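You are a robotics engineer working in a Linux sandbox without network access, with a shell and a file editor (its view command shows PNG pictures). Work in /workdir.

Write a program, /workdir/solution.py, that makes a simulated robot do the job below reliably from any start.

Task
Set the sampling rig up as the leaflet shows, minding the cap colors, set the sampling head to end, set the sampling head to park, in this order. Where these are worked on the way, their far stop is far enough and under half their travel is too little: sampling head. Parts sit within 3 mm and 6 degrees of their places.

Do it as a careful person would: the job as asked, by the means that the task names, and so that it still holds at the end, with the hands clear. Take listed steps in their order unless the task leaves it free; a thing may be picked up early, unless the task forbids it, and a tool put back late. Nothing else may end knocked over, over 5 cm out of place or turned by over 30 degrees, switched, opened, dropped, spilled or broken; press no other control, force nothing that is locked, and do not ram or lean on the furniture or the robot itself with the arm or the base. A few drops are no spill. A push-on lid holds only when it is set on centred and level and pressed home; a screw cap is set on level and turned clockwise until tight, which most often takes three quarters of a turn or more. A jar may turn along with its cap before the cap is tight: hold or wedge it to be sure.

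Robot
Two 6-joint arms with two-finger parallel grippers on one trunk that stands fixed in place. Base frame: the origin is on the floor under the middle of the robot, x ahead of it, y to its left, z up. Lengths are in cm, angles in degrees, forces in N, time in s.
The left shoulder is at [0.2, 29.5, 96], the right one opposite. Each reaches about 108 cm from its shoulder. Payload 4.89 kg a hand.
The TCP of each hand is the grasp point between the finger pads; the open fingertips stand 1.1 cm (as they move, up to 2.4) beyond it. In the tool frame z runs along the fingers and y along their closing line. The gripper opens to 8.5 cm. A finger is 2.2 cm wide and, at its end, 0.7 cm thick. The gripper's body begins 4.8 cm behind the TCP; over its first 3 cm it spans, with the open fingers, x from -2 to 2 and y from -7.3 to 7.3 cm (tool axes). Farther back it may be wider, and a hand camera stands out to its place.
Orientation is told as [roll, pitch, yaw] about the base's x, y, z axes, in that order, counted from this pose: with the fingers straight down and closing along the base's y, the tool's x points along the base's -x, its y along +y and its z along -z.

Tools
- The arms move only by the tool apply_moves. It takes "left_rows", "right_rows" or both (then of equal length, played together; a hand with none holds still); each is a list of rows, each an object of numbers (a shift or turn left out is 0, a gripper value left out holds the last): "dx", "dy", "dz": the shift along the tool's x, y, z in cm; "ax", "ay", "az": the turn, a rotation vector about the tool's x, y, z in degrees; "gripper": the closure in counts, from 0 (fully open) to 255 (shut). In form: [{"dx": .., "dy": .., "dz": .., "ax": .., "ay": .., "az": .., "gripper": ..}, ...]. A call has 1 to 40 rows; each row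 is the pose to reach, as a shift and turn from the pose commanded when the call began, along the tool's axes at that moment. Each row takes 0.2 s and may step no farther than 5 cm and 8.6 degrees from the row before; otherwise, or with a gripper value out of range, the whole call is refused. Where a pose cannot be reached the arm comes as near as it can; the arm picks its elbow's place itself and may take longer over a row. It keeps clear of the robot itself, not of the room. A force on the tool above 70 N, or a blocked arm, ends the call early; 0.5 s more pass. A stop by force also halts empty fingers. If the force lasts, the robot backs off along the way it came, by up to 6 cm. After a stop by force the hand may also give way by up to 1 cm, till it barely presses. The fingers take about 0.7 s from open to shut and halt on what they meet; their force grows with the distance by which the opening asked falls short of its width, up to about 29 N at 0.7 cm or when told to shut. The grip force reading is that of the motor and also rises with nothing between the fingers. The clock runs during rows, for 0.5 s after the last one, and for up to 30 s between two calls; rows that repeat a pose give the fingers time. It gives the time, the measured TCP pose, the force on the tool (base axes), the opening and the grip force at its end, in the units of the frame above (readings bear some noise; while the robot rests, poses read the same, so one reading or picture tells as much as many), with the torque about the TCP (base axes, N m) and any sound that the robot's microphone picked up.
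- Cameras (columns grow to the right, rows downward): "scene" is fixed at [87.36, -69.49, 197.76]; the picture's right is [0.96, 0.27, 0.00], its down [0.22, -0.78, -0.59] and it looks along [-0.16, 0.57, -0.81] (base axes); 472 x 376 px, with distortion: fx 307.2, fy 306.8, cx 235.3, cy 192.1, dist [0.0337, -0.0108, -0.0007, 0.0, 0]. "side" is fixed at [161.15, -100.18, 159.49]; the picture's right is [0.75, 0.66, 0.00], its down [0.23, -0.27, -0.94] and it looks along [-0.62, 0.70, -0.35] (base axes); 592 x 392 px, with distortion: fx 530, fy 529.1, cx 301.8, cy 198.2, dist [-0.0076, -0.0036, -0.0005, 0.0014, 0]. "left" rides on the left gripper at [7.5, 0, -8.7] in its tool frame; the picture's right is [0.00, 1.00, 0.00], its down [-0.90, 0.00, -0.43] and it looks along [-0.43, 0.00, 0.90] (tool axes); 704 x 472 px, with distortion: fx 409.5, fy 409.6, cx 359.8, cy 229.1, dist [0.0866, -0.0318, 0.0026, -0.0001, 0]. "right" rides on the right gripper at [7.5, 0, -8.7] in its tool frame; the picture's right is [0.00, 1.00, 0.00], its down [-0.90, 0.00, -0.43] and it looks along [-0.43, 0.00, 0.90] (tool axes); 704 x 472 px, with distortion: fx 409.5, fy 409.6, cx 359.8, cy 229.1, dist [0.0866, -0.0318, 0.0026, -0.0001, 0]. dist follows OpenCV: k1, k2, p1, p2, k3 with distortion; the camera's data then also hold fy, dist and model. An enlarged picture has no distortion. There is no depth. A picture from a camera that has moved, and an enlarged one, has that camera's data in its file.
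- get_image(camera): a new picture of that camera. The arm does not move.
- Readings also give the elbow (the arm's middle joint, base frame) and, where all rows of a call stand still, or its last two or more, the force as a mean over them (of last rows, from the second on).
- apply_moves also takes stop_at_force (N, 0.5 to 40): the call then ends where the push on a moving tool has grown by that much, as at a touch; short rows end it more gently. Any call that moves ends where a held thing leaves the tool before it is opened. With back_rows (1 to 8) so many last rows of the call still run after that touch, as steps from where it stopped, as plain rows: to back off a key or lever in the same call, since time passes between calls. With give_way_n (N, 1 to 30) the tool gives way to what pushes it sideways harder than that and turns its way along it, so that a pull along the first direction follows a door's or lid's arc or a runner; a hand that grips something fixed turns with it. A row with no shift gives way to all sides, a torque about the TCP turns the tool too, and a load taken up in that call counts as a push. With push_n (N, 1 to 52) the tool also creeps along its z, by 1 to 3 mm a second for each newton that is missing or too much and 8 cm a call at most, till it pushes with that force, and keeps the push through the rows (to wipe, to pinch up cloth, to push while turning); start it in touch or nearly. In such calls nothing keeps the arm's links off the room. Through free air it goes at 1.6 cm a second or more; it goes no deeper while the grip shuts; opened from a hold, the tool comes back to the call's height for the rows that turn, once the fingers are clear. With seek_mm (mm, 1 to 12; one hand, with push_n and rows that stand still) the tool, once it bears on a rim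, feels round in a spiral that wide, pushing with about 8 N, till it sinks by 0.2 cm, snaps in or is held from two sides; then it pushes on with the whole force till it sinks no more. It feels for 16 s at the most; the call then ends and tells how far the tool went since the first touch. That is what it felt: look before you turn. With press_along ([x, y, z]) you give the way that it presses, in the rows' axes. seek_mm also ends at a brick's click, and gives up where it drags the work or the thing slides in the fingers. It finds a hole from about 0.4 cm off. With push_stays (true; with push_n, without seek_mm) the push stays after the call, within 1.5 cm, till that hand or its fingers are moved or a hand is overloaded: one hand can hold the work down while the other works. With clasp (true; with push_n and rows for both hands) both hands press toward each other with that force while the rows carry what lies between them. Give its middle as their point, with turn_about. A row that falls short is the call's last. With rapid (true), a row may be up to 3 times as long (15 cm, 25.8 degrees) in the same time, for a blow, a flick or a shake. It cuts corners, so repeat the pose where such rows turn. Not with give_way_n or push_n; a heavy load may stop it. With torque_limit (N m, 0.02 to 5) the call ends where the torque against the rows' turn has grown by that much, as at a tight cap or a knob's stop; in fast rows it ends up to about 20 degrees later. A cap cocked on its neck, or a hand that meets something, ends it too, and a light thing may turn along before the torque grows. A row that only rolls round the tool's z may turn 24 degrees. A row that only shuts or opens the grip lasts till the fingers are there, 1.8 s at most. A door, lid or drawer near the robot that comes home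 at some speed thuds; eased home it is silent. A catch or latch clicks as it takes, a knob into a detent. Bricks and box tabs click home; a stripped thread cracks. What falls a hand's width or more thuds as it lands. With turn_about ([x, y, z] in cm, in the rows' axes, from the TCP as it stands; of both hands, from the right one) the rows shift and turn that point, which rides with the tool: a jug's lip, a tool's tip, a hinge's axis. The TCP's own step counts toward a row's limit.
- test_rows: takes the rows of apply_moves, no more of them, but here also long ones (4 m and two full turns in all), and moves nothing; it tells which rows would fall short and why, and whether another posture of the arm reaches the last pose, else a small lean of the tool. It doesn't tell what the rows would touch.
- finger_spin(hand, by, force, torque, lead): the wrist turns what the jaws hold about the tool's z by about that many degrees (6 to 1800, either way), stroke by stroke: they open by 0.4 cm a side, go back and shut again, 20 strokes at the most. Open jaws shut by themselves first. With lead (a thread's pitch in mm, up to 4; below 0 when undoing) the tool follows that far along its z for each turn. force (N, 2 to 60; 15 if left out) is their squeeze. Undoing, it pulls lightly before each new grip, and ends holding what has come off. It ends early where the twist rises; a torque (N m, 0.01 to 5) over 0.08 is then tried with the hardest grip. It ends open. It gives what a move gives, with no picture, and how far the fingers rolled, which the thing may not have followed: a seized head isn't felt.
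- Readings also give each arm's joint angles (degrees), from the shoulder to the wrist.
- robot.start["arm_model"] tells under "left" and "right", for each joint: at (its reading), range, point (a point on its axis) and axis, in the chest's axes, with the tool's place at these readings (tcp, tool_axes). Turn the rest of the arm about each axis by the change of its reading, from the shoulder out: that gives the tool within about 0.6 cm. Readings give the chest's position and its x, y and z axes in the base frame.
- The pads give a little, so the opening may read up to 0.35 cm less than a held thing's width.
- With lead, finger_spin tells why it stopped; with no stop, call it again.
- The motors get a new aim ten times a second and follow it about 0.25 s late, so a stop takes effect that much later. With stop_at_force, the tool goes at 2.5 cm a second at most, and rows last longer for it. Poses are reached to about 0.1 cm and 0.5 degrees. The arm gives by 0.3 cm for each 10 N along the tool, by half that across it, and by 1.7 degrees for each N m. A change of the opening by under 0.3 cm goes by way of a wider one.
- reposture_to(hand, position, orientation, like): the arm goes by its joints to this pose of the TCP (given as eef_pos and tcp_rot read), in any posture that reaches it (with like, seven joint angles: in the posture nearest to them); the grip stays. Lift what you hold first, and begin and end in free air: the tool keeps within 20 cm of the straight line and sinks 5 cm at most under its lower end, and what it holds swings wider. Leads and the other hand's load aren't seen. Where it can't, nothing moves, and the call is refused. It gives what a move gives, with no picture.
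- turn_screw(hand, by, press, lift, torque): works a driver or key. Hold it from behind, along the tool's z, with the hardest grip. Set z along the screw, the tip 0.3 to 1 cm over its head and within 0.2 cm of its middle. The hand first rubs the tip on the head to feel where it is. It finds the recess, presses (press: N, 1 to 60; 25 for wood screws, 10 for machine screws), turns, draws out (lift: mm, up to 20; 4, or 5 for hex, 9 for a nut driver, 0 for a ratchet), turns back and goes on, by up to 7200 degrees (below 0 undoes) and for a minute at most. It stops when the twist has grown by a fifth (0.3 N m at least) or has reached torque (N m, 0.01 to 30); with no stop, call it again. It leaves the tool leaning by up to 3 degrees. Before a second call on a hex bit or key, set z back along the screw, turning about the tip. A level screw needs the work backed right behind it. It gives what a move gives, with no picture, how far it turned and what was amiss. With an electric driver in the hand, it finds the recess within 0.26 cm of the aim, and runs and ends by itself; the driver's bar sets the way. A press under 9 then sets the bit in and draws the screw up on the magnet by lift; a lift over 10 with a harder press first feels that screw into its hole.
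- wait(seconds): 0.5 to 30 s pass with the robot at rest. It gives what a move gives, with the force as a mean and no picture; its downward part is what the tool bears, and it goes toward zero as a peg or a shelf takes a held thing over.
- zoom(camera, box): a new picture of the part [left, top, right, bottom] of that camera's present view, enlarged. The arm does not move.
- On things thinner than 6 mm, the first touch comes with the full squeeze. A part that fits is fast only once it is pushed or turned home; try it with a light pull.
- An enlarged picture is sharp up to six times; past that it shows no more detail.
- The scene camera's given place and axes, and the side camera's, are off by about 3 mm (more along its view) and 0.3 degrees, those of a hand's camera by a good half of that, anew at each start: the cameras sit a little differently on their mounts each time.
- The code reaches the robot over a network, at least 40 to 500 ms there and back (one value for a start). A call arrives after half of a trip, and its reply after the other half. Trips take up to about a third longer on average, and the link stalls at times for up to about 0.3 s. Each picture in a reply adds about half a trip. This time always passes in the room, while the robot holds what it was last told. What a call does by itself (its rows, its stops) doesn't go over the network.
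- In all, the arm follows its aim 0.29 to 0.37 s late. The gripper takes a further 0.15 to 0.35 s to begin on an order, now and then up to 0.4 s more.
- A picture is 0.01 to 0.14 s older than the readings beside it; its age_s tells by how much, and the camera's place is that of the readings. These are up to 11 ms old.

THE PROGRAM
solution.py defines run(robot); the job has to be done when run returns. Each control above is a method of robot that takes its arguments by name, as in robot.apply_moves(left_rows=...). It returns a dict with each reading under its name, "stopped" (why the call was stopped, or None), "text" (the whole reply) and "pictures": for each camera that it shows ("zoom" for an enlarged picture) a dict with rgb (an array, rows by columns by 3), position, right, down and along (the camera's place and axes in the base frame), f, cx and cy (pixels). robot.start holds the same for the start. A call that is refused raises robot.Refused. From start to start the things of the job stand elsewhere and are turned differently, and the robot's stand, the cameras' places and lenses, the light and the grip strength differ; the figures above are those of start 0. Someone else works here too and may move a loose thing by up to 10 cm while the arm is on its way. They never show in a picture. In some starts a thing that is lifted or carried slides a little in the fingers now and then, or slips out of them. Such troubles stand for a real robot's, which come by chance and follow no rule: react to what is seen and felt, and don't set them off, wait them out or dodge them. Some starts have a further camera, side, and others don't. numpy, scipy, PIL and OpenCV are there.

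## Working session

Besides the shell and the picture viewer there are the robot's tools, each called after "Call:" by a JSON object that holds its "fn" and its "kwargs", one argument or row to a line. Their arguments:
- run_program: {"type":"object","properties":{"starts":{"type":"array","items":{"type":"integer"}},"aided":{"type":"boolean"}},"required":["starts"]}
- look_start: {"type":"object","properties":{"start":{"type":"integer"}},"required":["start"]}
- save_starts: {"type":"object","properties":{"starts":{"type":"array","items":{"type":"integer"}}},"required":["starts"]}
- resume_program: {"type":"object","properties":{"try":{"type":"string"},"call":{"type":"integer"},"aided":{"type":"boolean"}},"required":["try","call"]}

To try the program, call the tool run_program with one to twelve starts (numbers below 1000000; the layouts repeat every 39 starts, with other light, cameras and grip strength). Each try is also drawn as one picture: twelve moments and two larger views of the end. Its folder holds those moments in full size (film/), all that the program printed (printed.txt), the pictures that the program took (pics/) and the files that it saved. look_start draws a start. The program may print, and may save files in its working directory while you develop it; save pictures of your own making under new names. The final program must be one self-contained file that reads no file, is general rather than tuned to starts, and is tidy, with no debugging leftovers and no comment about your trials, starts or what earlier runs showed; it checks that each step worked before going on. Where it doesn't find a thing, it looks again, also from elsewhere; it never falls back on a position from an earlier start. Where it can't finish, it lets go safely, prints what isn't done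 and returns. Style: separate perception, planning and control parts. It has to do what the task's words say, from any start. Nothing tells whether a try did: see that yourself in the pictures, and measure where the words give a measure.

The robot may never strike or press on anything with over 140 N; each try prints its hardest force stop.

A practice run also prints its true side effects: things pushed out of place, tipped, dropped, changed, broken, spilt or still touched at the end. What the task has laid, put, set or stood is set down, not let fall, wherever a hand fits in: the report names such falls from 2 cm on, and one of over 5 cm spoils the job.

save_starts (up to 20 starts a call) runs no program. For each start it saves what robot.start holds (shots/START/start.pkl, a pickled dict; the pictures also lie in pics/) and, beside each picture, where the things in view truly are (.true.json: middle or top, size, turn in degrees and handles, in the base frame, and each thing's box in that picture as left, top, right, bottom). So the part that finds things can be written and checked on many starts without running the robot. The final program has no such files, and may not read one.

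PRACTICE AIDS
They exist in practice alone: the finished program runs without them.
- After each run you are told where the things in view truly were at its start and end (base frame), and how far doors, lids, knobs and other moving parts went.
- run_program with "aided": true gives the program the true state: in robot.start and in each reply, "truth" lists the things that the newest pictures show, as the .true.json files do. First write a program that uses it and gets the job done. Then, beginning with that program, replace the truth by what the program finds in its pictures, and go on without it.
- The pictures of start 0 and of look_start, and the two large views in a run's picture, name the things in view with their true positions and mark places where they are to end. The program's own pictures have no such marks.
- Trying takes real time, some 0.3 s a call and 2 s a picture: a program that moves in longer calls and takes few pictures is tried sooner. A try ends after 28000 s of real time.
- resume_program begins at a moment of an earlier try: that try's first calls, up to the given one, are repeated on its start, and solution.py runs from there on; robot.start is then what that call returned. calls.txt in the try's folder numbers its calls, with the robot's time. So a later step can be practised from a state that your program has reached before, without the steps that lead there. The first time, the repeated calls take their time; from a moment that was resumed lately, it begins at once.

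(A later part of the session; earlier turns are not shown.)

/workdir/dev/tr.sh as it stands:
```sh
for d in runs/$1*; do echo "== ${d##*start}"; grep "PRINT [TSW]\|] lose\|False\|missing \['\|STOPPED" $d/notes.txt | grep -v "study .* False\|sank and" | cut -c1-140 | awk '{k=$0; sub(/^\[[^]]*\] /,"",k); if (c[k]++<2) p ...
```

```bash
cd /workdir; bash dev/tr.sh 027; python3 dev/endstate.py 027; cat dev/endstate.py; ls runs/023_start1176/film
```

```text
== 1184
== 5001
== 5011
== 5013
== 5014
[100 292s] confirm white vial False err [-0.09  0.03  0.07] tilt 90.0/90
[100 292s] PRINT Trying again: things are not as they were measured.
== 5035
[210 535s] PRINT Trying again: the hand met something on its way in.
[212 540s] lose cream cup [72.66 32.52 93.45] err [-2.74  1.42  0.05] tilt 0.0/0
[291 744s] STOPPED stopped in row 1 (left hand): the held thing left the tool; the commanded pose is now the measured one
[292 746s] PRINT Trying again: the left arm was held up on its way (stopped in row 1 (left hand): the held thing left the tool; the commande
[293 747s] lose rinse vial [76.62 17.19 91.75] err [ 1.32  0.89 -0.35] tilt 89.9/90
== 5047
[53 117s] search 6 views, missing ['syringe']
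== 5051
[53 127s] search 6 views, missing ['white vial']
[125 344s] lose white vial [ 59.94 -16.76  92.06] err [-0.16 -0.06  0.06] tilt 90.0/90
[125 344s] confirm white vial False err [-0.16 -0.06  0.06] tilt 90.0/90
[125 344s] PRINT Trying again: things are not as they were measured.
[131 358s] search 3 views, missing ['white vial']
[151 417s] lose white vial [ 59.96 -16.76  92.06] err [-0.14 -0.06  0.06] tilt 90.0/90
[151 417s] confirm white vial False err [-0.14 -0.06  0.06] tilt 90.0/90
[151 417s] PRINT Trying again: things are not as they were measured.
[157 430s] search 3 views, missing ['white vial']
184 10 kinds, worst tilt 0 []
001 10 kinds, worst tilt 0 []
011 10 kinds, worst tilt 0 []
013 10 kinds, worst tilt 0 []
014 10 kinds, worst tilt 0 []
035 10 kinds, worst tilt 0 []
047 10 kinds, worst tilt 0 []
051 10 kinds, worst tilt 0 []
"""last true tilt of every part in a spy run"""
from label2 import *
for d in sorted(glob.glob(f'/workdir/runs/{sys.argv[1]}*')):
    E=[e for e in rd(d).values() if 'pic' in e][-14:]; last={}
    for e in E:
        for t in e['truth']:
            if kind_of(t['name']): last[kind_of(t['name']),tuple(np.round(np.array(t['centre'])/2))]=t['tilt']
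    print(d[-3:],len({k[0] for k in last}),'kinds, worst tilt',max(last.values()),[k[0] for k,v in last.items() if v>3])
00_0s.png
01_37s.png
02_78s.png
03_110s.png
04_176s.png
05_220s.png
06_315s.png
07_393s.png
08_551s.png
09_680s.png
10_892s.png
11_950s.png
```

View /workdir/runs/023_start1176/film.png

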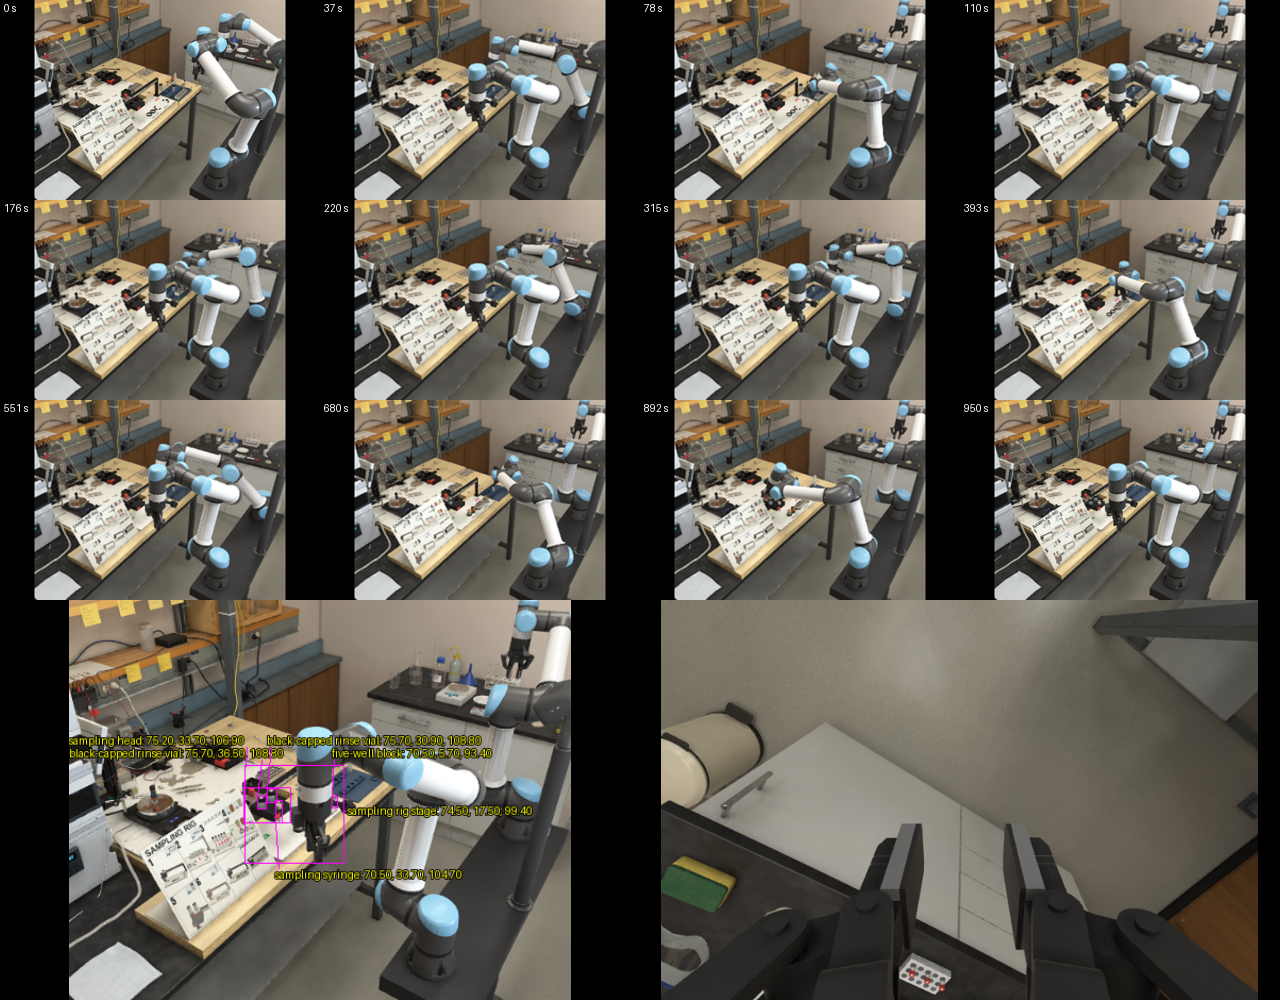

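```bash
cd /workdir; ls runs/023_start1176/pics | grep -c png; ls runs/023_start1176/pics | tail -6; tail -32 runs/023_start1176/calls.txt | cut -c1-100; python3 dev/lg.py 027_start5051 ol 125 151
```

```text
112
390_left.json
390_left.png
393_left.json
393_left.png
395_left.json
395_left.png
315 872.0 s apply_moves
316 873.5 s apply_moves
317 882.3 s apply_moves
318 887.9 s apply_moves
319 891.7 s apply_moves
320 893.4 s apply_moves
321 895.8 s apply_moves
322 900.6 s apply_moves
323 900.8 s get_image
324 904.6 s apply_moves
325 904.7 s get_image
326 908.5 s apply_moves
327 908.6 s get_image
328 912.5 s apply_moves
329 912.7 s get_image
330 916.7 s apply_moves
331 916.9 s get_image
332 920.4 s apply_moves
333 920.6 s get_image
334 924.9 s apply_moves
335 925.1 s get_image
336 928.8 s apply_moves
337 928.9 s get_image
338 934.0 s apply_moves
339 934.1 s get_image
340 937.4 s apply_moves
341 937.6 s get_image
342 940.8 s apply_moves
343 941.0 s get_image
344 944.6 s apply_moves
345 944.8 s get_image
346 949.7 s apply_moves
```

View /workdir/v/a.png

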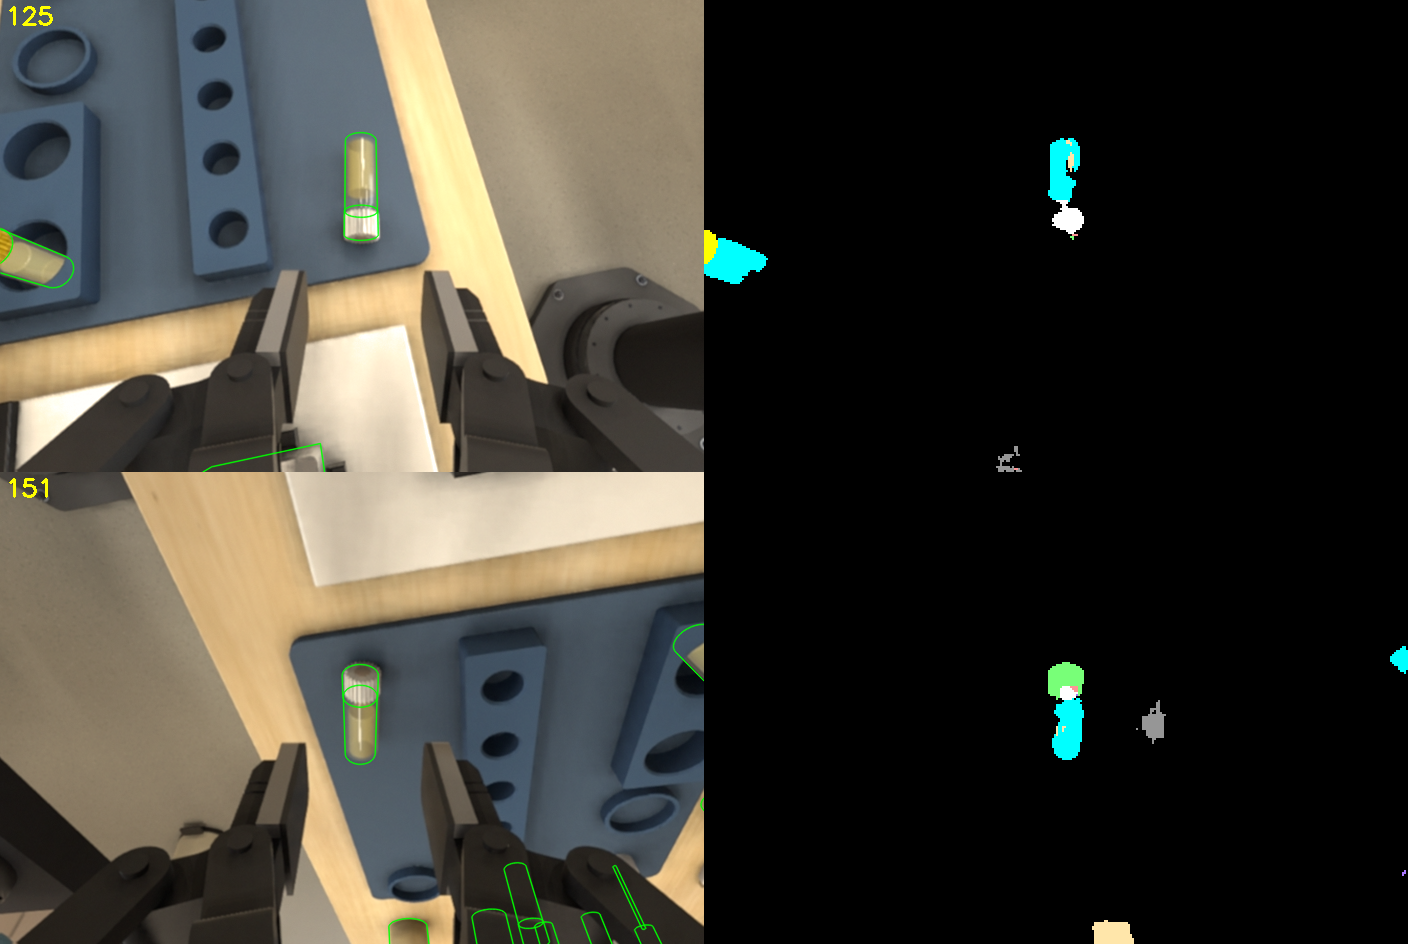

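```bash
cd /workdir; cat dev/label2.py; cat dev/shuffle.py; ls data/set | cut -d_ -f1 | sort | uniq -c; ls data
```

```text
"""Labels the pictures of spy logs."""
from lg import *
import label as LB
from label import render,scene_solids,items_of,IGN
R0={int(f.split('start')[1].split('.')[0])%39:f[:-6] for f in glob.glob('/workdir/data/*.parts')}
def kind_of(n):
    if 'five-well' in n: return 'block'
    if 'screening' in n: return n.split('-')[0]+' vial'
    for w,k in (('rinse','rinse vial'),('cream','cream cup'),('orange w','orange cup'),('sampling syr','syringe')):
        if w in n: return k
def tiltof(T): return angle_between(T[:3,2],UP)
def mid(k,T): return apply(T,KINDS[k].middle)
def true_state(e,static,d,stage,later=(),history=None):
    """poses of the parts (calibrated frame), unknown spheres, travel"""
    parts,unk,travel=[],[],None
    w=[(k,T) for k,T,_ in e['world'][3]]
    for t in e['truth']:
        if t['name']=='sampling head': travel=t['now']
        k=kind_of(t['name'])
        if not k: continue
        c=np.array(t['centre'])+d; T=None
        if e['load'] and e['load'][0]==k:
            N=e['tool']@e['load'][1]
            if np.linalg.norm(mid(k,N)-c)<3:
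                if np.linalg.norm(mid(k,N)-c)<.2 and abs(tiltof(N)-t['tilt'])<1.6: parts.append((k,shifted(N,.4*(c-mid(k,N))),True))
                else: unk.append((c,np.linalg.norm(t['size'])/2+.2))
                continue
        near=lambda L,tol:[T for kk,T in L if kk==k and np.linalg.norm(mid(k,T)-c)<tol and abs(tiltof(T)-t['tilt'])<2.5]
        if near(static,.2) and (k!='block' or abs(wrap(2*(azimuth_of(near(static,.2)[0][:3,1])-t['yaw'])))<4): T=near(static,.2)[0]
        elif t['tilt']<=1:
            yaw=t['yaw']-90
            if k=='block' and abs(wrap(2*(yaw-azimuth_of(stage[:3,0]))))<2.2: yaw=azimuth_of(stage[:3,0])
            T=pose(c-KINDS[k].middle,turn(yaw*UP)); own=near(w+list(later),.13)
            if own and k!='block': T=shifted(T,.5*(mid(k,own[0])-c))
        elif k!='block' and t['tilt']>=179: T=pose(c+KINDS[k].middle,turn([180,0,0]))
        elif k not in('block','syringe') and abs(t['tilt']-90)<=1 and history is not None:
            axis=heading(t['yaw']+90); own=[T for kk,T in w+list(later) if kk==k and np.linalg.norm(mid(k,T)-c)<1.2 and abs(T[:3,2]@axis)>.9]
            old=[h for h in history if h[0]==k and np.linalg.norm(h[1]-c)<.5 and abs(h[2]@axis)>.98]
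            sign=np.sign(old[0][2]@axis) if old else np.sign(own[0][:3,2]@axis) if own else 0
            if sign:
                if not old: history.append((k,c,sign*axis,e['n']))
                T=frame_along(c-KINDS[k].height/2*sign*axis,sign*axis); own=near(w+list(later),.13)
                if own: T=shifted(T,.5*(mid(k,own[0])-c))
        elif k!='block' and near(w+list(later),.2): T=near(w+list(later),.2)[0]
        if T is None: unk.append((c,np.linalg.norm(t['size'])/2+.2))
        else: parts.append((k,T,False))
    return parts,unk,travel
def frames(run):
    L=rd(run); i=int(run.split('start')[1])%39; E=[e for e in L.values() if 'pic' in e and e['world'] and e['truth'] and e['tag'] not in('calibrate','read_leaflet')]
    if not E: return
    cal=pickle.load(open(R0[i]+'.cal','rb')); e0=cal['stage'][:3,3]-cal['true_stage'][:3,3]
    stage=E[-1]['world'][0]; d=stage[:3,3]-cal['true_stage'][:3,3]
    static=[(k,shifted(T,d-e0)) for k,T in pickle.load(open(R0[i]+'.parts','rb'))]; board=shifted(cal['true_board'],d)
    history=[]
    for j,e in enumerate(E):
        later=[(k,T) for f in E[j+1:j+4] for k,T,_ in f['world'][3]]
        parts,unk,travel=true_state(e,static,d,stage,later,history)
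        yield e,parts,unk,stage,board,(e['world'][2] if travel is None else travel),d
def labelled(e,parts,unk,stage,board,travel):
    v=view_of(e)
    items=items_of([p[:2] for p in parts])+[(box('plug',(13.3,14.5),(-13.7,-10.9),(0,.65)).carried(board),CLASSES.index('plug'))]+[(s,0) for s in scene_solids(stage,board,travel)]
    return v,render(v,items,unk)
if __name__=='__main__':
    ims=[]; seen_states={}
    for run in sys.argv[1:]:
        for f in glob.glob(f'/workdir/data/set/{run}_*'): os.remove(f)
        count=0; eyes=[]
        for e,parts,unk,stage,board,travel,d in frames(run):
            state=tuple(np.round([mid(k,T) for k,T,_ in sorted(parts,key=lambda p:p[0])]).ravel()); eye=e['tool']
            if any(s==state and np.linalg.norm(T-eye)<2 for s,T in eyes): continue
            eyes.append((state,eye))
            v,lab=labelled(e,parts,unk,stage,board,travel)
            if ((lab>0)&(lab<IGN)).sum()<1500 and e['n']%3: continue
            held=[v.scale_at(mid(k,T)) for k,T,h in parts if h]
            seen=[v.scale_at(mid(k,T)) for k,T,h in parts if v.inside(v.project(mid(k,T))) and (mid(k,T)-v.eye)@v.T[:3,2]>5]
            LB.save(f"{run}_{'h' if held else 'n'}{e['n']}",v,lab,held[0] if held else np.median(seen) if seen else v.f/30); count+=1
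        print(run,count,flush=True)
from k_job import *  # build: drop
ORDER = globals().get("ORDER", ["orange cup", "cream cup", "block", "white vial", "orange cup", "cream cup", "rinse vial", "block",
         "orange cup!", "cream cup!", "vial", "block", "vial"])
LOOKS, THEN_JOB = globals().get("LOOKS", 7), globals().get("THEN_JOB", False)
_prepare, _openness = Job.prepare, openness


def shuffle(job):
    global openness
    _prepare(job)
    if not THEN_JOB:
        openness = lambda *a: 0.0
    rng = np.random.default_rng(int(abs(job.world.stage[0, 3]) * 1e5))
    cell, scout, world = job.cell, job.scout, job.world
    for name in ORDER:
        flip, name = name.endswith("!"), name.strip("!")
        name = f"{rng.choice(CAP_COLOURS)} vial" if name == "vial" else name
        try:
            scout.find_missing()
            options = [p for p in world.parts if p.kind.name == name]
            if not options:
                continue
            part = options[rng.integers(len(options))]
            if not scout.study(part):
                continue
            planner, move = cell.planner, None
            picks = planner.docks(part.kind, part.T, lift_for(part), [part])
            for _ in range(10):
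                yaw = rng.uniform(0, 360)
                R = turn(yaw * UP) if name == "block" else turn([180, 0, 0]) if flip else frame_along(0 * UP, heading(yaw))[:3, :3]
                poses, room = world.free_places(part, R)
                for k in rng.permutation(len(poses))[:2]:
                    m = planner.join(part, Seat(poses[k]), picks, planner.docks(part.kind, poses[k], 4.0, [part]))
                    if m and m.cost < 9 and not move:
                        move = m
                if move:
                    break
            if move:
                job.handler.carry_out(move)
                if not scout.study(part):
                    continue
            views, part.faint = [], True
            for _ in range(LOOKS):
                axis = UP if rng.random() < 0.5 or name == "block" else unit(part.T[:3, 2] * rng.choice([1, 1, -1]) + 0.5 * UP)
                tilt = rng.uniform(10, 62) if axis is UP else rng.uniform(0, 40)
                if scout.face(part.middle + circle(1, 0.5, count=4), rng.uniform(19, 36), tilt, views[-3:], without=[part], axis=axis):
                    views.append(scout.picture(part.middle))
        except Trouble as trouble:
            print(f"Trying again: {trouble}.")
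            job.handler.empty_hand()
    if not THEN_JOB:
        raise Trouble("shuffled")
    print("Shuffled")
    world.parts, scout.likely, scout.lost_at, world.misses = [Part(UNSURVEYED, world.board)], [], [], []
    cell.park()
    scout.find_missing()


Job.prepare = shuffle
     31 007
    168 008
    354 009
    288 010
    306 011
    188 012
     27 014
    142 015
    709 016
    380 017
   1427 018
   1126 019
   1261 020
   2583 021
007_start46.cal
007_start46.parts
008_start40.cal
008_start40.parts
008_start41.cal
008_start41.parts
008_start43.cal
008_start43.parts
008_start47.cal
008_start47.parts
008_start53.cal
008_start53.parts
008_start58.cal
008_start58.parts
009_start56.cal
009_start56.parts
009_start59.cal
009_start59.parts
009_start60.cal
009_start60.parts
009_start61.cal
009_start61.parts
009_start63.cal
009_start63.parts
009_start64.cal
009_start64.parts
009_start65.cal
009_start65.parts
009_start66.cal
009_start66.parts
009_start67.cal
009_start67.parts
009_start72.cal
009_start72.parts
009_start73.cal
009_start73.parts
009_start75.cal
009_start75.parts
010_start39.cal
010_start39.parts
010_start42.cal
010_start42.parts
010_start44.cal
010_start44.parts
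010_start45.cal
010_start45.parts
010_start48.cal
010_start48.parts
010_start49.cal
010_start49.parts
010_start50.cal
010_start50.parts
010_start51.cal
010_start51.parts
010_start52.cal
010_start52.parts
010_start54.cal
010_start54.parts
011_start55.cal
011_start55.parts
011_start57.cal
011_start57.parts
011_start62.cal
011_start62.parts
011_start68.cal
011_start68.parts
011_start69.cal
011_start69.parts
011_start70.cal
011_start70.parts
011_start71.cal
011_start71.parts
011_start74.cal
011_start74.parts
011_start76.cal
011_start76.parts
011_start77.cal
011_start77.parts
h1.pkl
h2.pkl
h3.pkl
mem.npy
net0.pkl
net1.pkl
net2.pkl
net3.pkl
net4.pkl
net5.pkl
net6.pkl
net7.pkl
net7a.pkl
p1.txt
prep.txt
set
tilted.txt
train0.txt
train1.txt
train2.txt
train3.txt
train5.txt
train7.txt
train7a.txt
z_weights6.py
```

```bash
cd /workdir; cat > dev/order.py <<'E'
ORDER = ["white vial", "vial", "white vial", "rinse vial", "white vial", "vial", "cream cup", "white vial", "vial"]
LOOKS, THEN_JOB, LIMIT = 7, True, 4200
E
cat dev/build.py; python3 dev/build.py dev/order.py dev/shuffle.py dev/spy.py; grep -n "ORDER" solution.py | head; (cd dev; nohup python3 label2.py $(ls ../runs | grep '^02[27]_') > ../data/label22.txt 2>&1 &)
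```

```text
import sys,glob,os
def build(files,out='/workdir/solution.py'):
    parts=[]
    for f in files:
        lines=[l for l in open(f).read().split('\n') if '# build: drop' not in l]
        parts.append('\n'.join(lines).strip('\n'))
    open(out,'w').write('\n\n\n'.join(parts)+'\n')
if __name__=='__main__':
    extra=sys.argv[1:]
    build(sorted(glob.glob('/workdir/src/[a-z]_*.py'))+extra)
440:            self.rgb = cv2.remap(self.rgb, *maps, cv2.INTER_CUBIC, borderMode=cv2.BORDER_REPLICATE)
1979:SEARCH_ORDER = ["block", "syringe", "rinse vial", "rinse vial", "orange cup", "cream cup"] + [f"{c} vial" for c in CAP_COLOURS]
2106:        names = list(SEARCH_ORDER)
2149:        for _ in range(len(SEARCH_ORDER)):
3184:ORDER = ["white vial", "vial", "white vial", "rinse vial", "white vial", "vial", "cream cup", "white vial", "vial"]
3188:ORDER = globals().get("ORDER", ["orange cup", "cream cup", "block", "white vial", "orange cup", "cream cup", "rinse vial", "block",
3201:    for name in ORDER:
```

Call:
{"fn": "run_program", "kwargs": {
  "starts": [5017,5051,5031,5047,5002,5024,5044,5006],
  "aided": true
}}

```text
start 5017: the program ran to its end; ended at 2555 s after 899 calls; force stops 0; side effects: none; picture: runs/028_start5017/film.png
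truly, at the start (base frame, cm): sampling rig stage middle [69.5, 2.5, 99.4], turned -90.0 degrees; five-well block middle [79.7, -44.9, 92.5], turned 90.0 degrees; green-capped screening vial middle [58.2, -50.2, 93.0], turned -104.0 degrees; white-capped screening vial middle [80.2, -33.4, 91.4], turned 90.0 degrees; yellow-capped screening vial middle [74.0, -34.4, 93.6], turned 170.0 degrees; red-capped screening vial middle [70.9, -41.7, 93.6], turned -90.0 degrees; blue-capped screening vial middle [64.7, -45.4, 93.6], turned 71.0 degrees; black-capped rinse vial middle [74.1, -26.1, 94.4], turned -90.0 degrees; black-capped rinse vial middle [72.3, -48.9, 93.8], turned -38.0 degrees; cream wash cup middle [66.7, -51.4, 92.8], turned 67.0 degrees; orange waste cup middle [60.0, -34.6, 93.4], turned 133.0 degrees; sampling syringe middle [74.1, -43.3, 97.8], turned -90.0 degrees; sampling head middle [70.2, 18.7, 106.9], slid to 0.0 (shut 0.0, open 32.4)
truly, at the end (base frame, cm): sampling rig stage middle [69.5, 2.5, 99.4], turned -90.0 degrees; five-well block middle [65.5, -9.3, 93.4], turned 90.0 degrees; green-capped screening vial middle [65.6, -12.2, 95.0], turned -42.0 degrees; white-capped screening vial middle [65.6, -9.3, 95.0], turned 35.0 degrees; yellow-capped screening vial middle [65.5, -15.1, 95.0], turned 147.0 degrees; red-capped screening vial middle [65.5, -6.4, 95.0], turned -140.0 degrees; blue-capped screening vial middle [65.6, -3.5, 95.0], turned -22.0 degrees; black-capped rinse vial middle [70.8, 21.4, 108.8], turned 115.0 degrees; black-capped rinse vial middle [70.7, 15.8, 108.8], turned -128.0 degrees; cream wash cup middle [65.5, 7.5, 94.2], turned 32.0 degrees; orange waste cup middle [65.5, 2.7, 94.2], turned 164.0 degrees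; sampling syringe middle [65.5, 18.6, 104.7], turned 17.0 degrees; sampling head middle [70.2, 18.6, 106.9], slid to 0.05 (shut 0.0, open 32.4)
truly, parts that move: sampling head slides from 0 (shut) to 324 (open) mm: 0 at the start, 0 to 324 on the way, 0.5 at the end; stir knob turns from 0 (shut) to 270 (open) degrees: 0 at the start, 0 to 0 on the way, 0 at the end; heat knob turns from 0 (shut) to 270 (open) degrees: 0 at the start, 0 to 0 on the way, 0 at the end; hotplate power switch turns from -12 (shut) to 12 (open) degrees: 12 at the start, 12 to 12 on the way, 12 at the end
Done: the rig is set up, and its head has been at END and is back at PARK.
899 calls 318 pictures 499 s cpu 3492 s real

start 5051: the program ran to its end; ended at 2361 s after 741 calls; force stops 0; side effects: none; picture: runs/028_start5051/film.png
truly, at the start (base frame, cm): sampling rig stage middle [69.5, 12.5, 99.4], turned -90.0 degrees; five-well block middle [60.7, -21.7, 92.6], turned -90.0 degrees; green-capped screening vial middle [74.4, -42.7, 93.0], turned -107.0 degrees; white-capped screening vial middle [79.1, -35.0, 92.1], turned 60.0 degrees; yellow-capped screening vial middle [73.8, -15.6, 93.6], turned -108.0 degrees; red-capped screening vial middle [70.7, -44.1, 93.0], turned 133.0 degrees; blue-capped screening vial middle [67.7, -32.7, 93.6], turned -136.0 degrees; black-capped rinse vial middle [79.6, -27.8, 93.8], turned 3.0 degrees; black-capped rinse vial middle [66.2, -41.5, 93.8], turned -71.0 degrees; cream wash cup middle [59.5, -42.3, 92.8], turned 111.0 degrees; orange waste cup middle [80.6, -21.9, 92.8], turned -31.0 degrees; sampling syringe middle [74.1, -33.3, 97.8], turned -90.0 degrees; sampling head middle [70.2, 28.7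, 106.9], slid to 0.0 (shut 0.0, open 32.4)
truly, at the end (base frame, cm): sampling rig stage middle [69.5, 12.5, 99.4], turned -90.0 degrees; five-well block middle [65.5, 0.7, 93.4], turned -90.0 degrees; green-capped screening vial middle [65.5, -2.1, 95.0], turned 56.0 degrees; white-capped screening vial middle [65.5, 0.7, 95.0], turned -71.0 degrees; yellow-capped screening vial middle [65.5, -5.1, 95.0], turned -47.0 degrees; red-capped screening vial middle [65.5, 3.7, 95.0], turned -167.0 degrees; blue-capped screening vial middle [65.6, 6.5, 95.0], turned -156.0 degrees; black-capped rinse vial middle [72.2, 4.2, 93.5], turned -157.0 degrees; black-capped rinse vial middle [66.2, -41.5, 93.8], turned -71.0 degrees; cream wash cup middle [65.5, 17.5, 94.2], turned -14.0 degrees; orange waste cup middle [65.6, 12.7, 94.2], turned -2.0 degrees; sampling syringe middle [74.1, -33.3, 97.8], turned -90.0 degrees; sampling head middle [70.2, 28.7, 106.9], slid to 0.0 (shut 0.0, open 32.4)
truly, parts that move: sampling head slides from 0 (shut) to 324 (open) mm: 0 at the start, 0 to 0 on the way, 0 at the end; hotplate power switch turns from -12 (shut) to 12 (open) degrees: 12 at the start, 12 to 12 on the way, 12 at the end; stir knob turns from 0 (shut) to 270 (open) degrees: 0 at the start, 0 to 0 on the way, 0 at the end
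Stopped: could not fill: pocket 1, pocket 2. Not done: set the sampling rig up; set the head to END; set the head to PARK.
741 calls 283 pictures 622 s cpu 3240 s real

start 5031: the program ran to its end; ended at 1920 s after 728 calls; force stops 0; side effects: none; picture: runs/028_start5031/film.png
truly, at the start (base frame, cm): sampling rig stage middle [74.5, 7.5, 99.4], turned -90.0 degrees; five-well block middle [65.7, -26.7, 92.6], turned -90.0 degrees; green-capped screening vial middle [83.6, -49.3, 93.0], turned -48.0 degrees; white-capped screening vial middle [63.8, -45.6, 93.0], turned -13.0 degrees; yellow-capped screening vial middle [75.3, -37.9, 93.6], turned -7.0 degrees; red-capped screening vial middle [74.3, -19.0, 93.6], turned 90.0 degrees; blue-capped screening vial middle [69.1, -39.5, 93.6], turned -23.0 degrees; black-capped rinse vial middle [68.8, -44.4, 93.8], turned 79.0 degrees; black-capped rinse vial middle [76.5, -45.4, 93.8], turned 158.0 degrees; cream wash cup middle [85.4, -32.7, 92.8], turned -136.0 degrees; orange waste cup middle [83.6, -23.7, 93.1], turned 39.0 degrees; sampling syringe middle [79.1, -38.3, 97.8], turned -90.0 degrees; sampling head middle [75.2, 23.7, 106.9], slid to 0.0 (shut 0.0, open 32.4)
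truly, at the end (base frame, cm): sampling rig stage middle [74.5, 7.5, 99.4], turned -90.0 degrees; five-well block middle [70.5, -4.3, 93.4], turned 90.0 degrees; green-capped screening vial middle [70.5, -7.3, 95.0], turned -100.0 degrees; white-capped screening vial middle [64.3, -29.3, 92.1], turned -172.0 degrees; yellow-capped screening vial middle [70.5, -10.2, 95.0], turned -76.0 degrees; red-capped screening vial middle [70.5, -1.5, 95.0], turned 150.0 degrees; blue-capped screening vial middle [70.4, 1.4, 95.0], turned -23.0 degrees; black-capped rinse vial middle [79.3, 5.8, 93.5], turned 114.0 degrees; black-capped rinse vial middle [76.5, -45.4, 93.8], turned 158.0 degrees; cream wash cup middle [79.3, 1.3, 93.7], turned 117.0 degrees; orange waste cup middle [83.6, -23.7, 93.1], turned 39.0 degrees; sampling syringe middle [79.1, -38.3, 97.8], turned -90.0 degrees; sampling head middle [75.2, 23.7, 106.9], slid to 0.0 (shut 0.0, open 32.4)
truly, parts that move: sampling head slides from 0 (shut) to 324 (open) mm: 0 at the start, 0 to 0 on the way, 0 at the end; hotplate power switch turns from -12 (shut) to 12 (open) degrees: 12 at the start, 12 to 12 on the way, 12 at the end; stir knob turns from 0 (shut) to 270 (open) degrees: 0 at the start, 0 to 0 on the way, 0 at the end
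Stopped: could not fill: well 3. Not done: set the sampling rig up; set the head to END; set the head to PARK.
728 calls 293 pictures 419 s cpu 2576 s real

start 5047: the program ran to its end; ended at 2196 s after 776 calls; force stops 0; side effects: none; picture: runs/028_start5047/film.png
truly, at the start (base frame, cm): sampling rig stage middle [64.5, 17.5, 99.4], turned -90.0 degrees; five-well block middle [55.7, -16.7, 92.6], turned -90.0 degrees; green-capped screening vial middle [63.0, -32.8, 93.0], turned 74.0 degrees; white-capped screening vial middle [67.4, -39.6, 93.0], turned 180.0 degrees; yellow-capped screening vial middle [73.3, -36.5, 93.0], turned 139.0 degrees; red-capped screening vial middle [60.2, -36.8, 93.0], turned 29.0 degrees; blue-capped screening vial middle [75.5, -23.9, 93.0], turned -8.0 degrees; black-capped rinse vial middle [69.1, -11.1, 94.4], turned -90.0 degrees; black-capped rinse vial middle [54.1, -35.0, 93.8], turned 19.0 degrees; cream wash cup middle [75.2, -28.7, 92.8], turned 3.0 degrees; orange waste cup middle [75.3, -9.7, 92.8], turned -173.0 degrees; sampling syringe middle [69.1, -28.3, 97.8], turned -90.0 degrees; sampling head middle [65.2, 33.7, 106.9], slid to 0.0 (shut 0.0, open 32.4)
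truly, at the end (base frame, cm): sampling rig stage middle [64.5, 17.5, 99.4], turned -90.0 degrees; five-well block middle [60.5, 5.7, 93.4], turned -90.0 degrees; green-capped screening vial middle [60.5, 2.8, 95.0], turned -8.0 degrees; white-capped screening vial middle [60.5, 5.6, 95.0], turned -158.0 degrees; yellow-capped screening vial middle [60.6, -0.1, 95.0], turned -162.0 degrees; red-capped screening vial middle [60.5, 8.5, 95.0], turned -50.0 degrees; blue-capped screening vial middle [60.5, 11.5, 95.0], turned 52.0 degrees; black-capped rinse vial middle [69.1, -11.1, 94.4], turned -90.0 degrees; black-capped rinse vial middle [65.0, 30.0, 93.5], turned 12.0 degrees; cream wash cup middle [60.5, 22.5, 94.2], turned -18.0 degrees; orange waste cup middle [60.5, 17.6, 94.2], turned 95.0 degrees; sampling syringe middle [69.1, -28.3, 97.8], turned -90.0 degrees; sampling head middle [65.2, 33.7, 106.9], slid to 0.0 (shut 0.0, open 32.4)
truly, parts that move: sampling head slides from 0 (shut) to 324 (open) mm: 0 at the start, 0 to 0 on the way, 0 at the end; stir knob turns from 0 (shut) to 270 (open) degrees: 0 at the start, 0 to 0 on the way, 0 at the end; hotplate power switch turns from -12 (shut) to 12 (open) degrees: 12 at the start, 12 to 12 on the way, 12 at the end
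Stopped: could not fill: pocket 1, pocket 2. Not done: set the sampling rig up; set the head to END; set the head to PARK.
776 calls 305 pictures 530 s cpu 3092 s real

start 5002: the program ran to its end; ended at 2101 s after 595 calls; force stops 0; side effects: rig vial white is still touched; picture: runs/028_start5002/film.png
truly, at the start (base frame, cm): sampling rig stage middle [69.5, 12.5, 99.4], turned -90.0 degrees; five-well block middle [79.8, -31.1, 92.4], turned -96.0 degrees; green-capped screening vial middle [69.0, -29.3, 93.6], turned 163.0 degrees; white-capped screening vial middle [69.9, -19.9, 93.6], turned 28.0 degrees; yellow-capped screening vial middle [70.1, -14.9, 93.6], turned 39.0 degrees; red-capped screening vial middle [57.9, -38.7, 93.0], turned -175.0 degrees; blue-capped screening vial middle [62.0, -15.0, 93.6], turned -179.0 degrees; black-capped rinse vial middle [71.5, -40.2, 93.8], turned -122.0 degrees; black-capped rinse vial middle [55.8, -20.2, 93.8], turned 79.0 degrees; cream wash cup middle [62.4, -43.7, 92.8], turned 0.0 degrees; orange waste cup middle [55.9, -30.4, 93.1], turned -86.0 degrees; sampling syringe middle [74.1, -33.3, 97.8], turned -90.0 degrees; sampling head middle [70.2, 28.7, 106.9], slid to 0.0 (shut 0.0, open 32.4)
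truly, at the end (base frame, cm): sampling rig stage middle [69.5, 12.5, 99.4], turned -90.0 degrees; five-well block middle [65.5, 0.7, 93.4], turned -90.0 degrees; green-capped screening vial middle [65.5, -2.2, 95.0], turned -163.0 degrees; white-capped screening vial middle [76.6, 0.6, 96.9], turned 34.0 degrees; yellow-capped screening vial middle [65.4, -5.1, 95.0], turned 99.0 degrees; red-capped screening vial middle [71.8, 11.7, 92.9], turned -13.0 degrees; blue-capped screening vial middle [65.6, 6.5, 95.0], turned 104.0 degrees; black-capped rinse vial middle [71.5, -40.2, 93.8], turned -122.0 degrees; black-capped rinse vial middle [72.9, 17.0, 93.5], turned 89.0 degrees; cream wash cup middle [61.1, -41.7, 92.3], turned -96.0 degrees; orange waste cup middle [55.9, -30.4, 93.1], turned -86.0 degrees; sampling syringe middle [74.1, -33.3, 97.8], turned -90.0 degrees; sampling head middle [70.2, 28.7, 106.9], slid to 0.0 (shut 0.0, open 32.4); open vial middle [96.0, 8.5, 96.5], turned -90.0 degrees; open vial middle [98.7, 8.5, 96.5], turned -90.0 degrees; aluminum vial block middle [97.2, -5.8, 94.0], turned -90.0 degrees
truly, parts that move: sampling head slides from 0 (shut) to 324 (open) mm: 0 at the start, 0 to 0 on the way, 0 at the end; stir knob turns from 0 (shut) to 270 (open) degrees: 0 at the start, 0 to 0 on the way, 0 at the end
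Stopped: the part in hand could not be set down. Not done: set the sampling rig up; set the head to END; set the head to PARK.
While standing down: the part in hand could not be set down.
While standing down: the right arm found no free way.
595 calls 233 pictures 978 s cpu 3343 s real

start 5024: the program ran to its end; ended at 2337 s after 736 calls; force stops 0; side effects: none; picture: runs/028_start5024/film.png
truly, at the start (base frame, cm): sampling rig stage middle [59.5, 17.5, 99.4], turned -90.0 degrees; five-well block middle [50.7, -16.7, 92.6], turned -90.0 degrees; green-capped screening vial middle [56.0, -10.7, 93.6], turned -90.0 degrees; white-capped screening vial middle [70.4, -15.8, 93.0], turned -121.0 degrees; yellow-capped screening vial middle [70.6, -25.4, 93.0], turned -60.0 degrees; red-capped screening vial middle [60.2, -15.7, 93.6], turned -95.0 degrees; blue-capped screening vial middle [47.9, -38.3, 93.0], turned 102.0 degrees; black-capped rinse vial middle [52.2, -35.7, 93.8], turned 122.0 degrees; black-capped rinse vial middle [60.9, -36.0, 93.8], turned 92.0 degrees; cream wash cup middle [50.9, -28.4, 93.4], turned -90.0 degrees; orange waste cup middle [64.1, -22.0, 93.4], turned -90.0 degrees; sampling syringe middle [64.1, -28.3, 97.8], turned -90.0 degrees; sampling head middle [60.2, 33.7, 106.9], slid to 0.0 (shut 0.0, open 32.4)
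truly, at the end (base frame, cm): sampling rig stage middle [59.5, 17.5, 99.4], turned -90.0 degrees; five-well block middle [55.5, 5.7, 93.4], turned -90.0 degrees; green-capped screening vial middle [55.4, 2.8, 95.0], turned 61.0 degrees; white-capped screening vial middle [55.5, 5.7, 95.0], turned -154.0 degrees; yellow-capped screening vial middle [55.4, -0.1, 95.0], turned -94.0 degrees; red-capped screening vial middle [55.4, 8.6, 95.0], turned -49.0 degrees; blue-capped screening vial middle [55.5, 11.5, 95.0], turned 161.0 degrees; black-capped rinse vial middle [60.7, 36.5, 108.8], turned 117.0 degrees; black-capped rinse vial middle [60.7, 30.9, 108.8], turned 43.0 degrees; cream wash cup middle [55.5, 22.5, 94.2], turned -158.0 degrees; orange waste cup middle [55.4, 17.7, 94.2], turned -90.0 degrees; sampling syringe middle [55.5, 33.7, 104.7], turned -41.0 degrees; sampling head middle [60.2, 33.7, 106.9], slid to -0.0 (shut 0.0, open 32.4)
truly, parts that move: sampling head slides from 0 (shut) to 324 (open) mm: 0 at the start, 0 to 324 on the way, -0 at the end; stir knob turns from 0 (shut) to 270 (open) degrees: 0 at the start, 0 to 0 on the way, 0 at the end; heat knob turns from 0 (shut) to 270 (open) degrees: 0 at the start, 0 to 0 on the way, 0 at the end; hotplate power switch turns from -12 (shut) to 12 (open) degrees: 12 at the start, 12 to 12 on the way, 12 at the end
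Done: the rig is set up, and its head has been at END and is back at PARK.
736 calls 260 pictures 406 s cpu 2954 s real

start 5044: the program ran to its end; ended at 2518 s after 893 calls; force stops 0; side effects: none; picture: runs/028_start5044/film.png
truly, at the start (base frame, cm): sampling rig stage middle [64.5, 22.5, 99.4], turned -90.0 degrees; five-well block middle [55.7, -11.7, 92.6], turned -90.0 degrees; green-capped screening vial middle [75.5, -11.0, 93.0], turned 57.0 degrees; white-capped screening vial middle [65.2, -17.2, 93.6], turned 20.0 degrees; yellow-capped screening vial middle [51.8, 5.3, 93.0], turned -23.0 degrees; red-capped screening vial middle [51.8, 13.5, 93.0], turned -5.0 degrees; blue-capped screening vial middle [65.0, -32.7, 93.0], turned 104.0 degrees; black-capped rinse vial middle [68.9, -31.3, 93.8], turned 1.0 degrees; black-capped rinse vial middle [75.0, -21.8, 93.8], turned 52.0 degrees; cream wash cup middle [52.6, -24.9, 93.4], turned -63.0 degrees; orange waste cup middle [75.1, -34.1, 93.0], turned 104.0 degrees; sampling syringe middle [69.1, -23.3, 97.8], turned -90.0 degrees; sampling head middle [65.2, 38.7, 106.9], slid to 0.0 (shut 0.0, open 32.4)
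truly, at the end (base frame, cm): sampling rig stage middle [64.5, 22.5, 99.4], turned -90.0 degrees; five-well block middle [60.5, 10.7, 93.4], turned -90.0 degrees; green-capped screening vial middle [60.5, 7.8, 95.0], turned 57.0 degrees; white-capped screening vial middle [67.6, 6.6, 92.9], turned -99.0 degrees; yellow-capped screening vial middle [60.5, 4.9, 95.0], turned 37.0 degrees; red-capped screening vial middle [60.4, 13.6, 95.0], turned 54.0 degrees; blue-capped screening vial middle [60.5, 16.4, 95.0], turned 13.0 degrees; black-capped rinse vial middle [68.9, -31.3, 93.8], turned 1.0 degrees; black-capped rinse vial middle [68.3, 19.4, 93.5], turned 109.0 degrees; cream wash cup middle [65.6, 29.1, 93.7], turned -168.0 degrees; orange waste cup middle [75.1, -34.1, 93.0], turned 104.0 degrees; sampling syringe middle [69.1, -23.3, 97.8], turned -90.0 degrees; sampling head middle [65.2, 38.7, 106.9], slid to 0.0 (shut 0.0, open 32.4)
truly, parts that move: sampling head slides from 0 (shut) to 324 (open) mm: 0 at the start, 0 to 0 on the way, 0 at the end; hotplate power switch turns from -12 (shut) to 12 (open) degrees: 12 at the start, 12 to 12 on the way, 12 at the end
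Stopped: could not fill: well 3. Not done: set the sampling rig up; set the head to END; set the head to PARK.
893 calls 371 pictures 535 s cpu 3270 s real

start 5006: the program ran to its end; ended at 2210 s after 788 calls; force stops 0; side effects: none; picture: runs/028_start5006/film.png
truly, at the start (base frame, cm): sampling rig stage middle [71.0, 2.7, 99.4], turned 93.0 degrees; five-well block middle [60.7, -31.7, 92.6], turned -90.0 degrees; green-capped screening vial middle [60.2, -50.0, 93.0], turned 63.0 degrees; white-capped screening vial middle [57.3, -17.8, 93.0], turned 168.0 degrees; yellow-capped screening vial middle [66.9, -53.5, 93.0], turned -19.0 degrees; red-capped screening vial middle [79.9, -30.1, 93.0], turned -52.0 degrees; blue-capped screening vial middle [68.9, -36.3, 93.6], turned -68.0 degrees; black-capped rinse vial middle [70.1, -30.7, 94.4], turned -115.0 degrees; black-capped rinse vial middle [69.5, -24.3, 94.4], turned -150.0 degrees; cream wash cup middle [79.7, -39.5, 92.8], turned 134.0 degrees; orange waste cup middle [77.0, -51.8, 92.8], turned -107.0 degrees; sampling syringe middle [74.1, -43.3, 97.8], turned -90.0 degrees; sampling head middle [71.2, -13.5, 106.9], slid to 0.0 (shut 0.0, open 32.4)
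truly, at the end (base frame, cm): sampling rig stage middle [71.0, 2.7, 99.4], turned 93.0 degrees; five-well block middle [74.4, 14.6, 93.4], turned 93.0 degrees; green-capped screening vial middle [74.2, 17.5, 95.0], turned 46.0 degrees; white-capped screening vial middle [59.3, -29.8, 93.6], turned 159.0 degrees; yellow-capped screening vial middle [74.1, 20.4, 95.0], turned -32.0 degrees; red-capped screening vial middle [74.5, 11.7, 95.0], turned 127.0 degrees; blue-capped screening vial middle [74.7, 8.9, 95.0], turned 146.0 degrees; black-capped rinse vial middle [76.5, -15.0, 93.5], turned 172.0 degrees; black-capped rinse vial middle [69.5, -24.3, 94.4], turned -150.0 degrees; cream wash cup middle [80.3, -37.9, 92.3], turned 176.0 degrees; orange waste cup middle [77.0, -51.8, 92.8], turned -107.0 degrees; sampling syringe middle [74.1, -43.3, 97.8], turned -90.0 degrees; sampling head middle [71.2, -13.5, 106.9], slid to 0.0 (shut 0.0, open 32.4)
truly, parts that move: sampling head slides from 0 (shut) to 324 (open) mm: 0 at the start, 0 to 0 on the way, 0 at the end; stir knob turns from 0 (shut) to 270 (open) degrees: 0 at the start, 0 to 0 on the way, 0 at the end
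Stopped: could not fill: well 3. Not done: set the sampling rig up; set the head to END; set the head to PARK.
788 calls 318 pictures 470 s cpu 3073 s real
```

```bash
cd /workdir; cat data/label22.txt | tr '\n' ' '; for s in 5051 5031 5047 5002 5044 5006; do echo "== $s"; awk '/Shuffled/{f=1} f' runs/028_start$s/notes.txt | grep "PRINT\|] lose\|missing \['\|STOPPED\|next_move.*none" | cut -c1-130 | awk '{k=$0; sub(/^\[[^]]*\] /,"",k); sub(/\[.*/,"",k); c[k]++; if (c[k]==1) {o[++n]=k; first[k]=$0}} END{for(i=1;i<=n;i++) print c[o[i]]"x", first[o[i]]}'; done
```

```text
022_start119 93 022_start151 96 022_start158 93 022_start160 104 022_start165 93 022_start166 91 022_start169 98 022_start173 89 022_start174 91 022_start178 97 022_start186 91 022_start190 95 027_start1184 90 027_start5001 92 027_start5011 88 027_start5013 97 027_start5014 97 027_start5035 116 027_start5047 104 027_start5051 132 == 5051
1x [381 1113s] PRINT Shuffled
1x [394 1144s] search 6 views, missing ['rinse vial', 'cream cup', 'yellow vial', 'green vial', 'white vial']
3x [569 1659s] next_move cream cup none
3x [569 1659s] PRINT Trying again: no way to take the cream cup.
2x [578 1694s] PRINT Trying again: things are not as they were measured.
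23x [651 1934s] next_move rinse vial none
23x [651 1934s] PRINT Trying again: no way to take the rinse vial.
1x [739 2346s] PRINT Stopped: could not fill: pocket 1, pocket 2. Not done: set the sampling rig up; set the head to END; set the hea
1x [741 2361s] PRINT 741 calls 283 pictures 622 s cpu 3240 s real
== 5031
1x [371 1024s] PRINT Shuffled
4x [384 1054s] search 6 views, missing ['rinse vial', 'white vial']
6x [408 1117s] search 12 views, missing ['white vial']
1x [702 1845s] STOPPED stopped in row 8 (left hand): the held thing left the tool; the commanded pose is now the measured one
1x [702 1845s] PRINT Trying again: the left arm was held up on its way (stopped in row 8 (left hand): the held thing left the tool; t
1x [703 1846s] lose white vial [68.61 25.37 93.09] err [ 0.31 -0.33  0.19] tilt 93.3/90
1x [727 1912s] PRINT Stopped: could not fill: well 3. Not done: set the sampling rig up; set the head to END; set the head to PARK.
1x [728 1919s] PRINT 728 calls 293 pictures 419 s cpu 2576 s real
== 5047
1x [391 1098s] PRINT Shuffled
2x [404 1128s] search 6 views, missing ['rinse vial', 'cream cup', 'white vial']
2x [428 1193s] search 12 views, missing ['cream cup', 'white vial']
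1x [648 1793s] lose cream cup [ 57.43 -35.13  92.33] err [-0.17  0.17  0.03] tilt 90.0/90
1x [648 1793s] PRINT Trying again: things are not as they were measured.
23x [686 1892s] next_move rinse vial none
23x [686 1892s] PRINT Trying again: no way to take the rinse vial.
1x [774 2180s] PRINT Stopped: could not fill: pocket 1, pocket 2. Not done: set the sampling rig up; set the head to END; set the hea
1x [776 2196s] PRINT 776 calls 305 pictures 530 s cpu 3092 s real
== 5002
1x [349 1022s] PRINT Shuffled
1x [362 1053s] search 6 views, missing ['red vial', 'green vial']
1x [386 1123s] search 12 views, missing ['red vial']
9x [458 1319s] next_move red vial none
9x [458 1319s] PRINT Trying again: no way to take the red vial.
5x [470 1406s] next_move white vial none
5x [470 1406s] PRINT Trying again: no way to take the white vial.
1x [585 1920s] PRINT Trying again: the right arm found no free way.
6x [586 1933s] PRINT Setting down again: the right arm found no free way.
4x [589 1968s] PRINT Setting down again: there is no free place for the white vial.
1x [590 1999s] PRINT Stopped: the part in hand could not be set down. Not done: set the sampling rig up; set the head to END; set the
1x [595 2101s] PRINT While standing down: the part in hand could not be set down.
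1x [595 2101s] PRINT While standing down: the right arm found no free way.
1x [595 2101s] PRINT 595 calls 233 pictures 978 s cpu 3343 s real
== 5044
1x [393 1147s] PRINT Shuffled
6x [406 1177s] search 6 views, missing ['rinse vial', 'cream cup', 'blue vial']
3x [462 1352s] next_move red vial none
3x [462 1352s] PRINT Trying again: no way to take the red vial.
1x [499 1488s] lose white vial [67.66  6.51 92.84] err [ 0.06 -0.09 -0.06] tilt 90.0/90
2x [505 1502s] search 3 views, missing ['white vial']
10x [543 1595s] search 12 views, missing ['white vial']
1x [618 1815s] lose red vial [69.27  7.66 92.44] err [17.47 -5.84 -0.56] tilt 91.0/0
1x [892 2509s] PRINT Stopped: could not fill: well 3. Not done: set the sampling rig up; set the head to END; set the head to PARK.
1x [893 2518s] PRINT 893 calls 371 pictures 535 s cpu 3270 s real
== 5006
1x [377 1118s] PRINT Shuffled
4x [390 1151s] search 6 views, missing ['rinse vial', 'cream cup', 'yellow vial', 'white vial']
7x [414 1212s] search 12 views, missing ['white vial']
1x [697 1958s] lose cream cup [ 80.22 -37.91  92.34] err [-0.08 -0.01  0.04] tilt 90.0/90
2x [747 2082s] next_move white vial none
2x [747 2082s] PRINT Trying again: no way to take the white vial.
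1x [781 2190s] lose white vial [ 59.24 -29.9   93.69] err [-0.06 -0.1   0.09] tilt 0.0/0
1x [781 2190s] PRINT Trying again: things are not as they were measured.
1x [787 2202s] PRINT Stopped: could not fill: well 3. Not done: set the sampling rig up; set the head to END; set the head to PARK.
1x [788 2210s] PRINT 788 calls 318 pictures 470 s cpu 3073 s real
```

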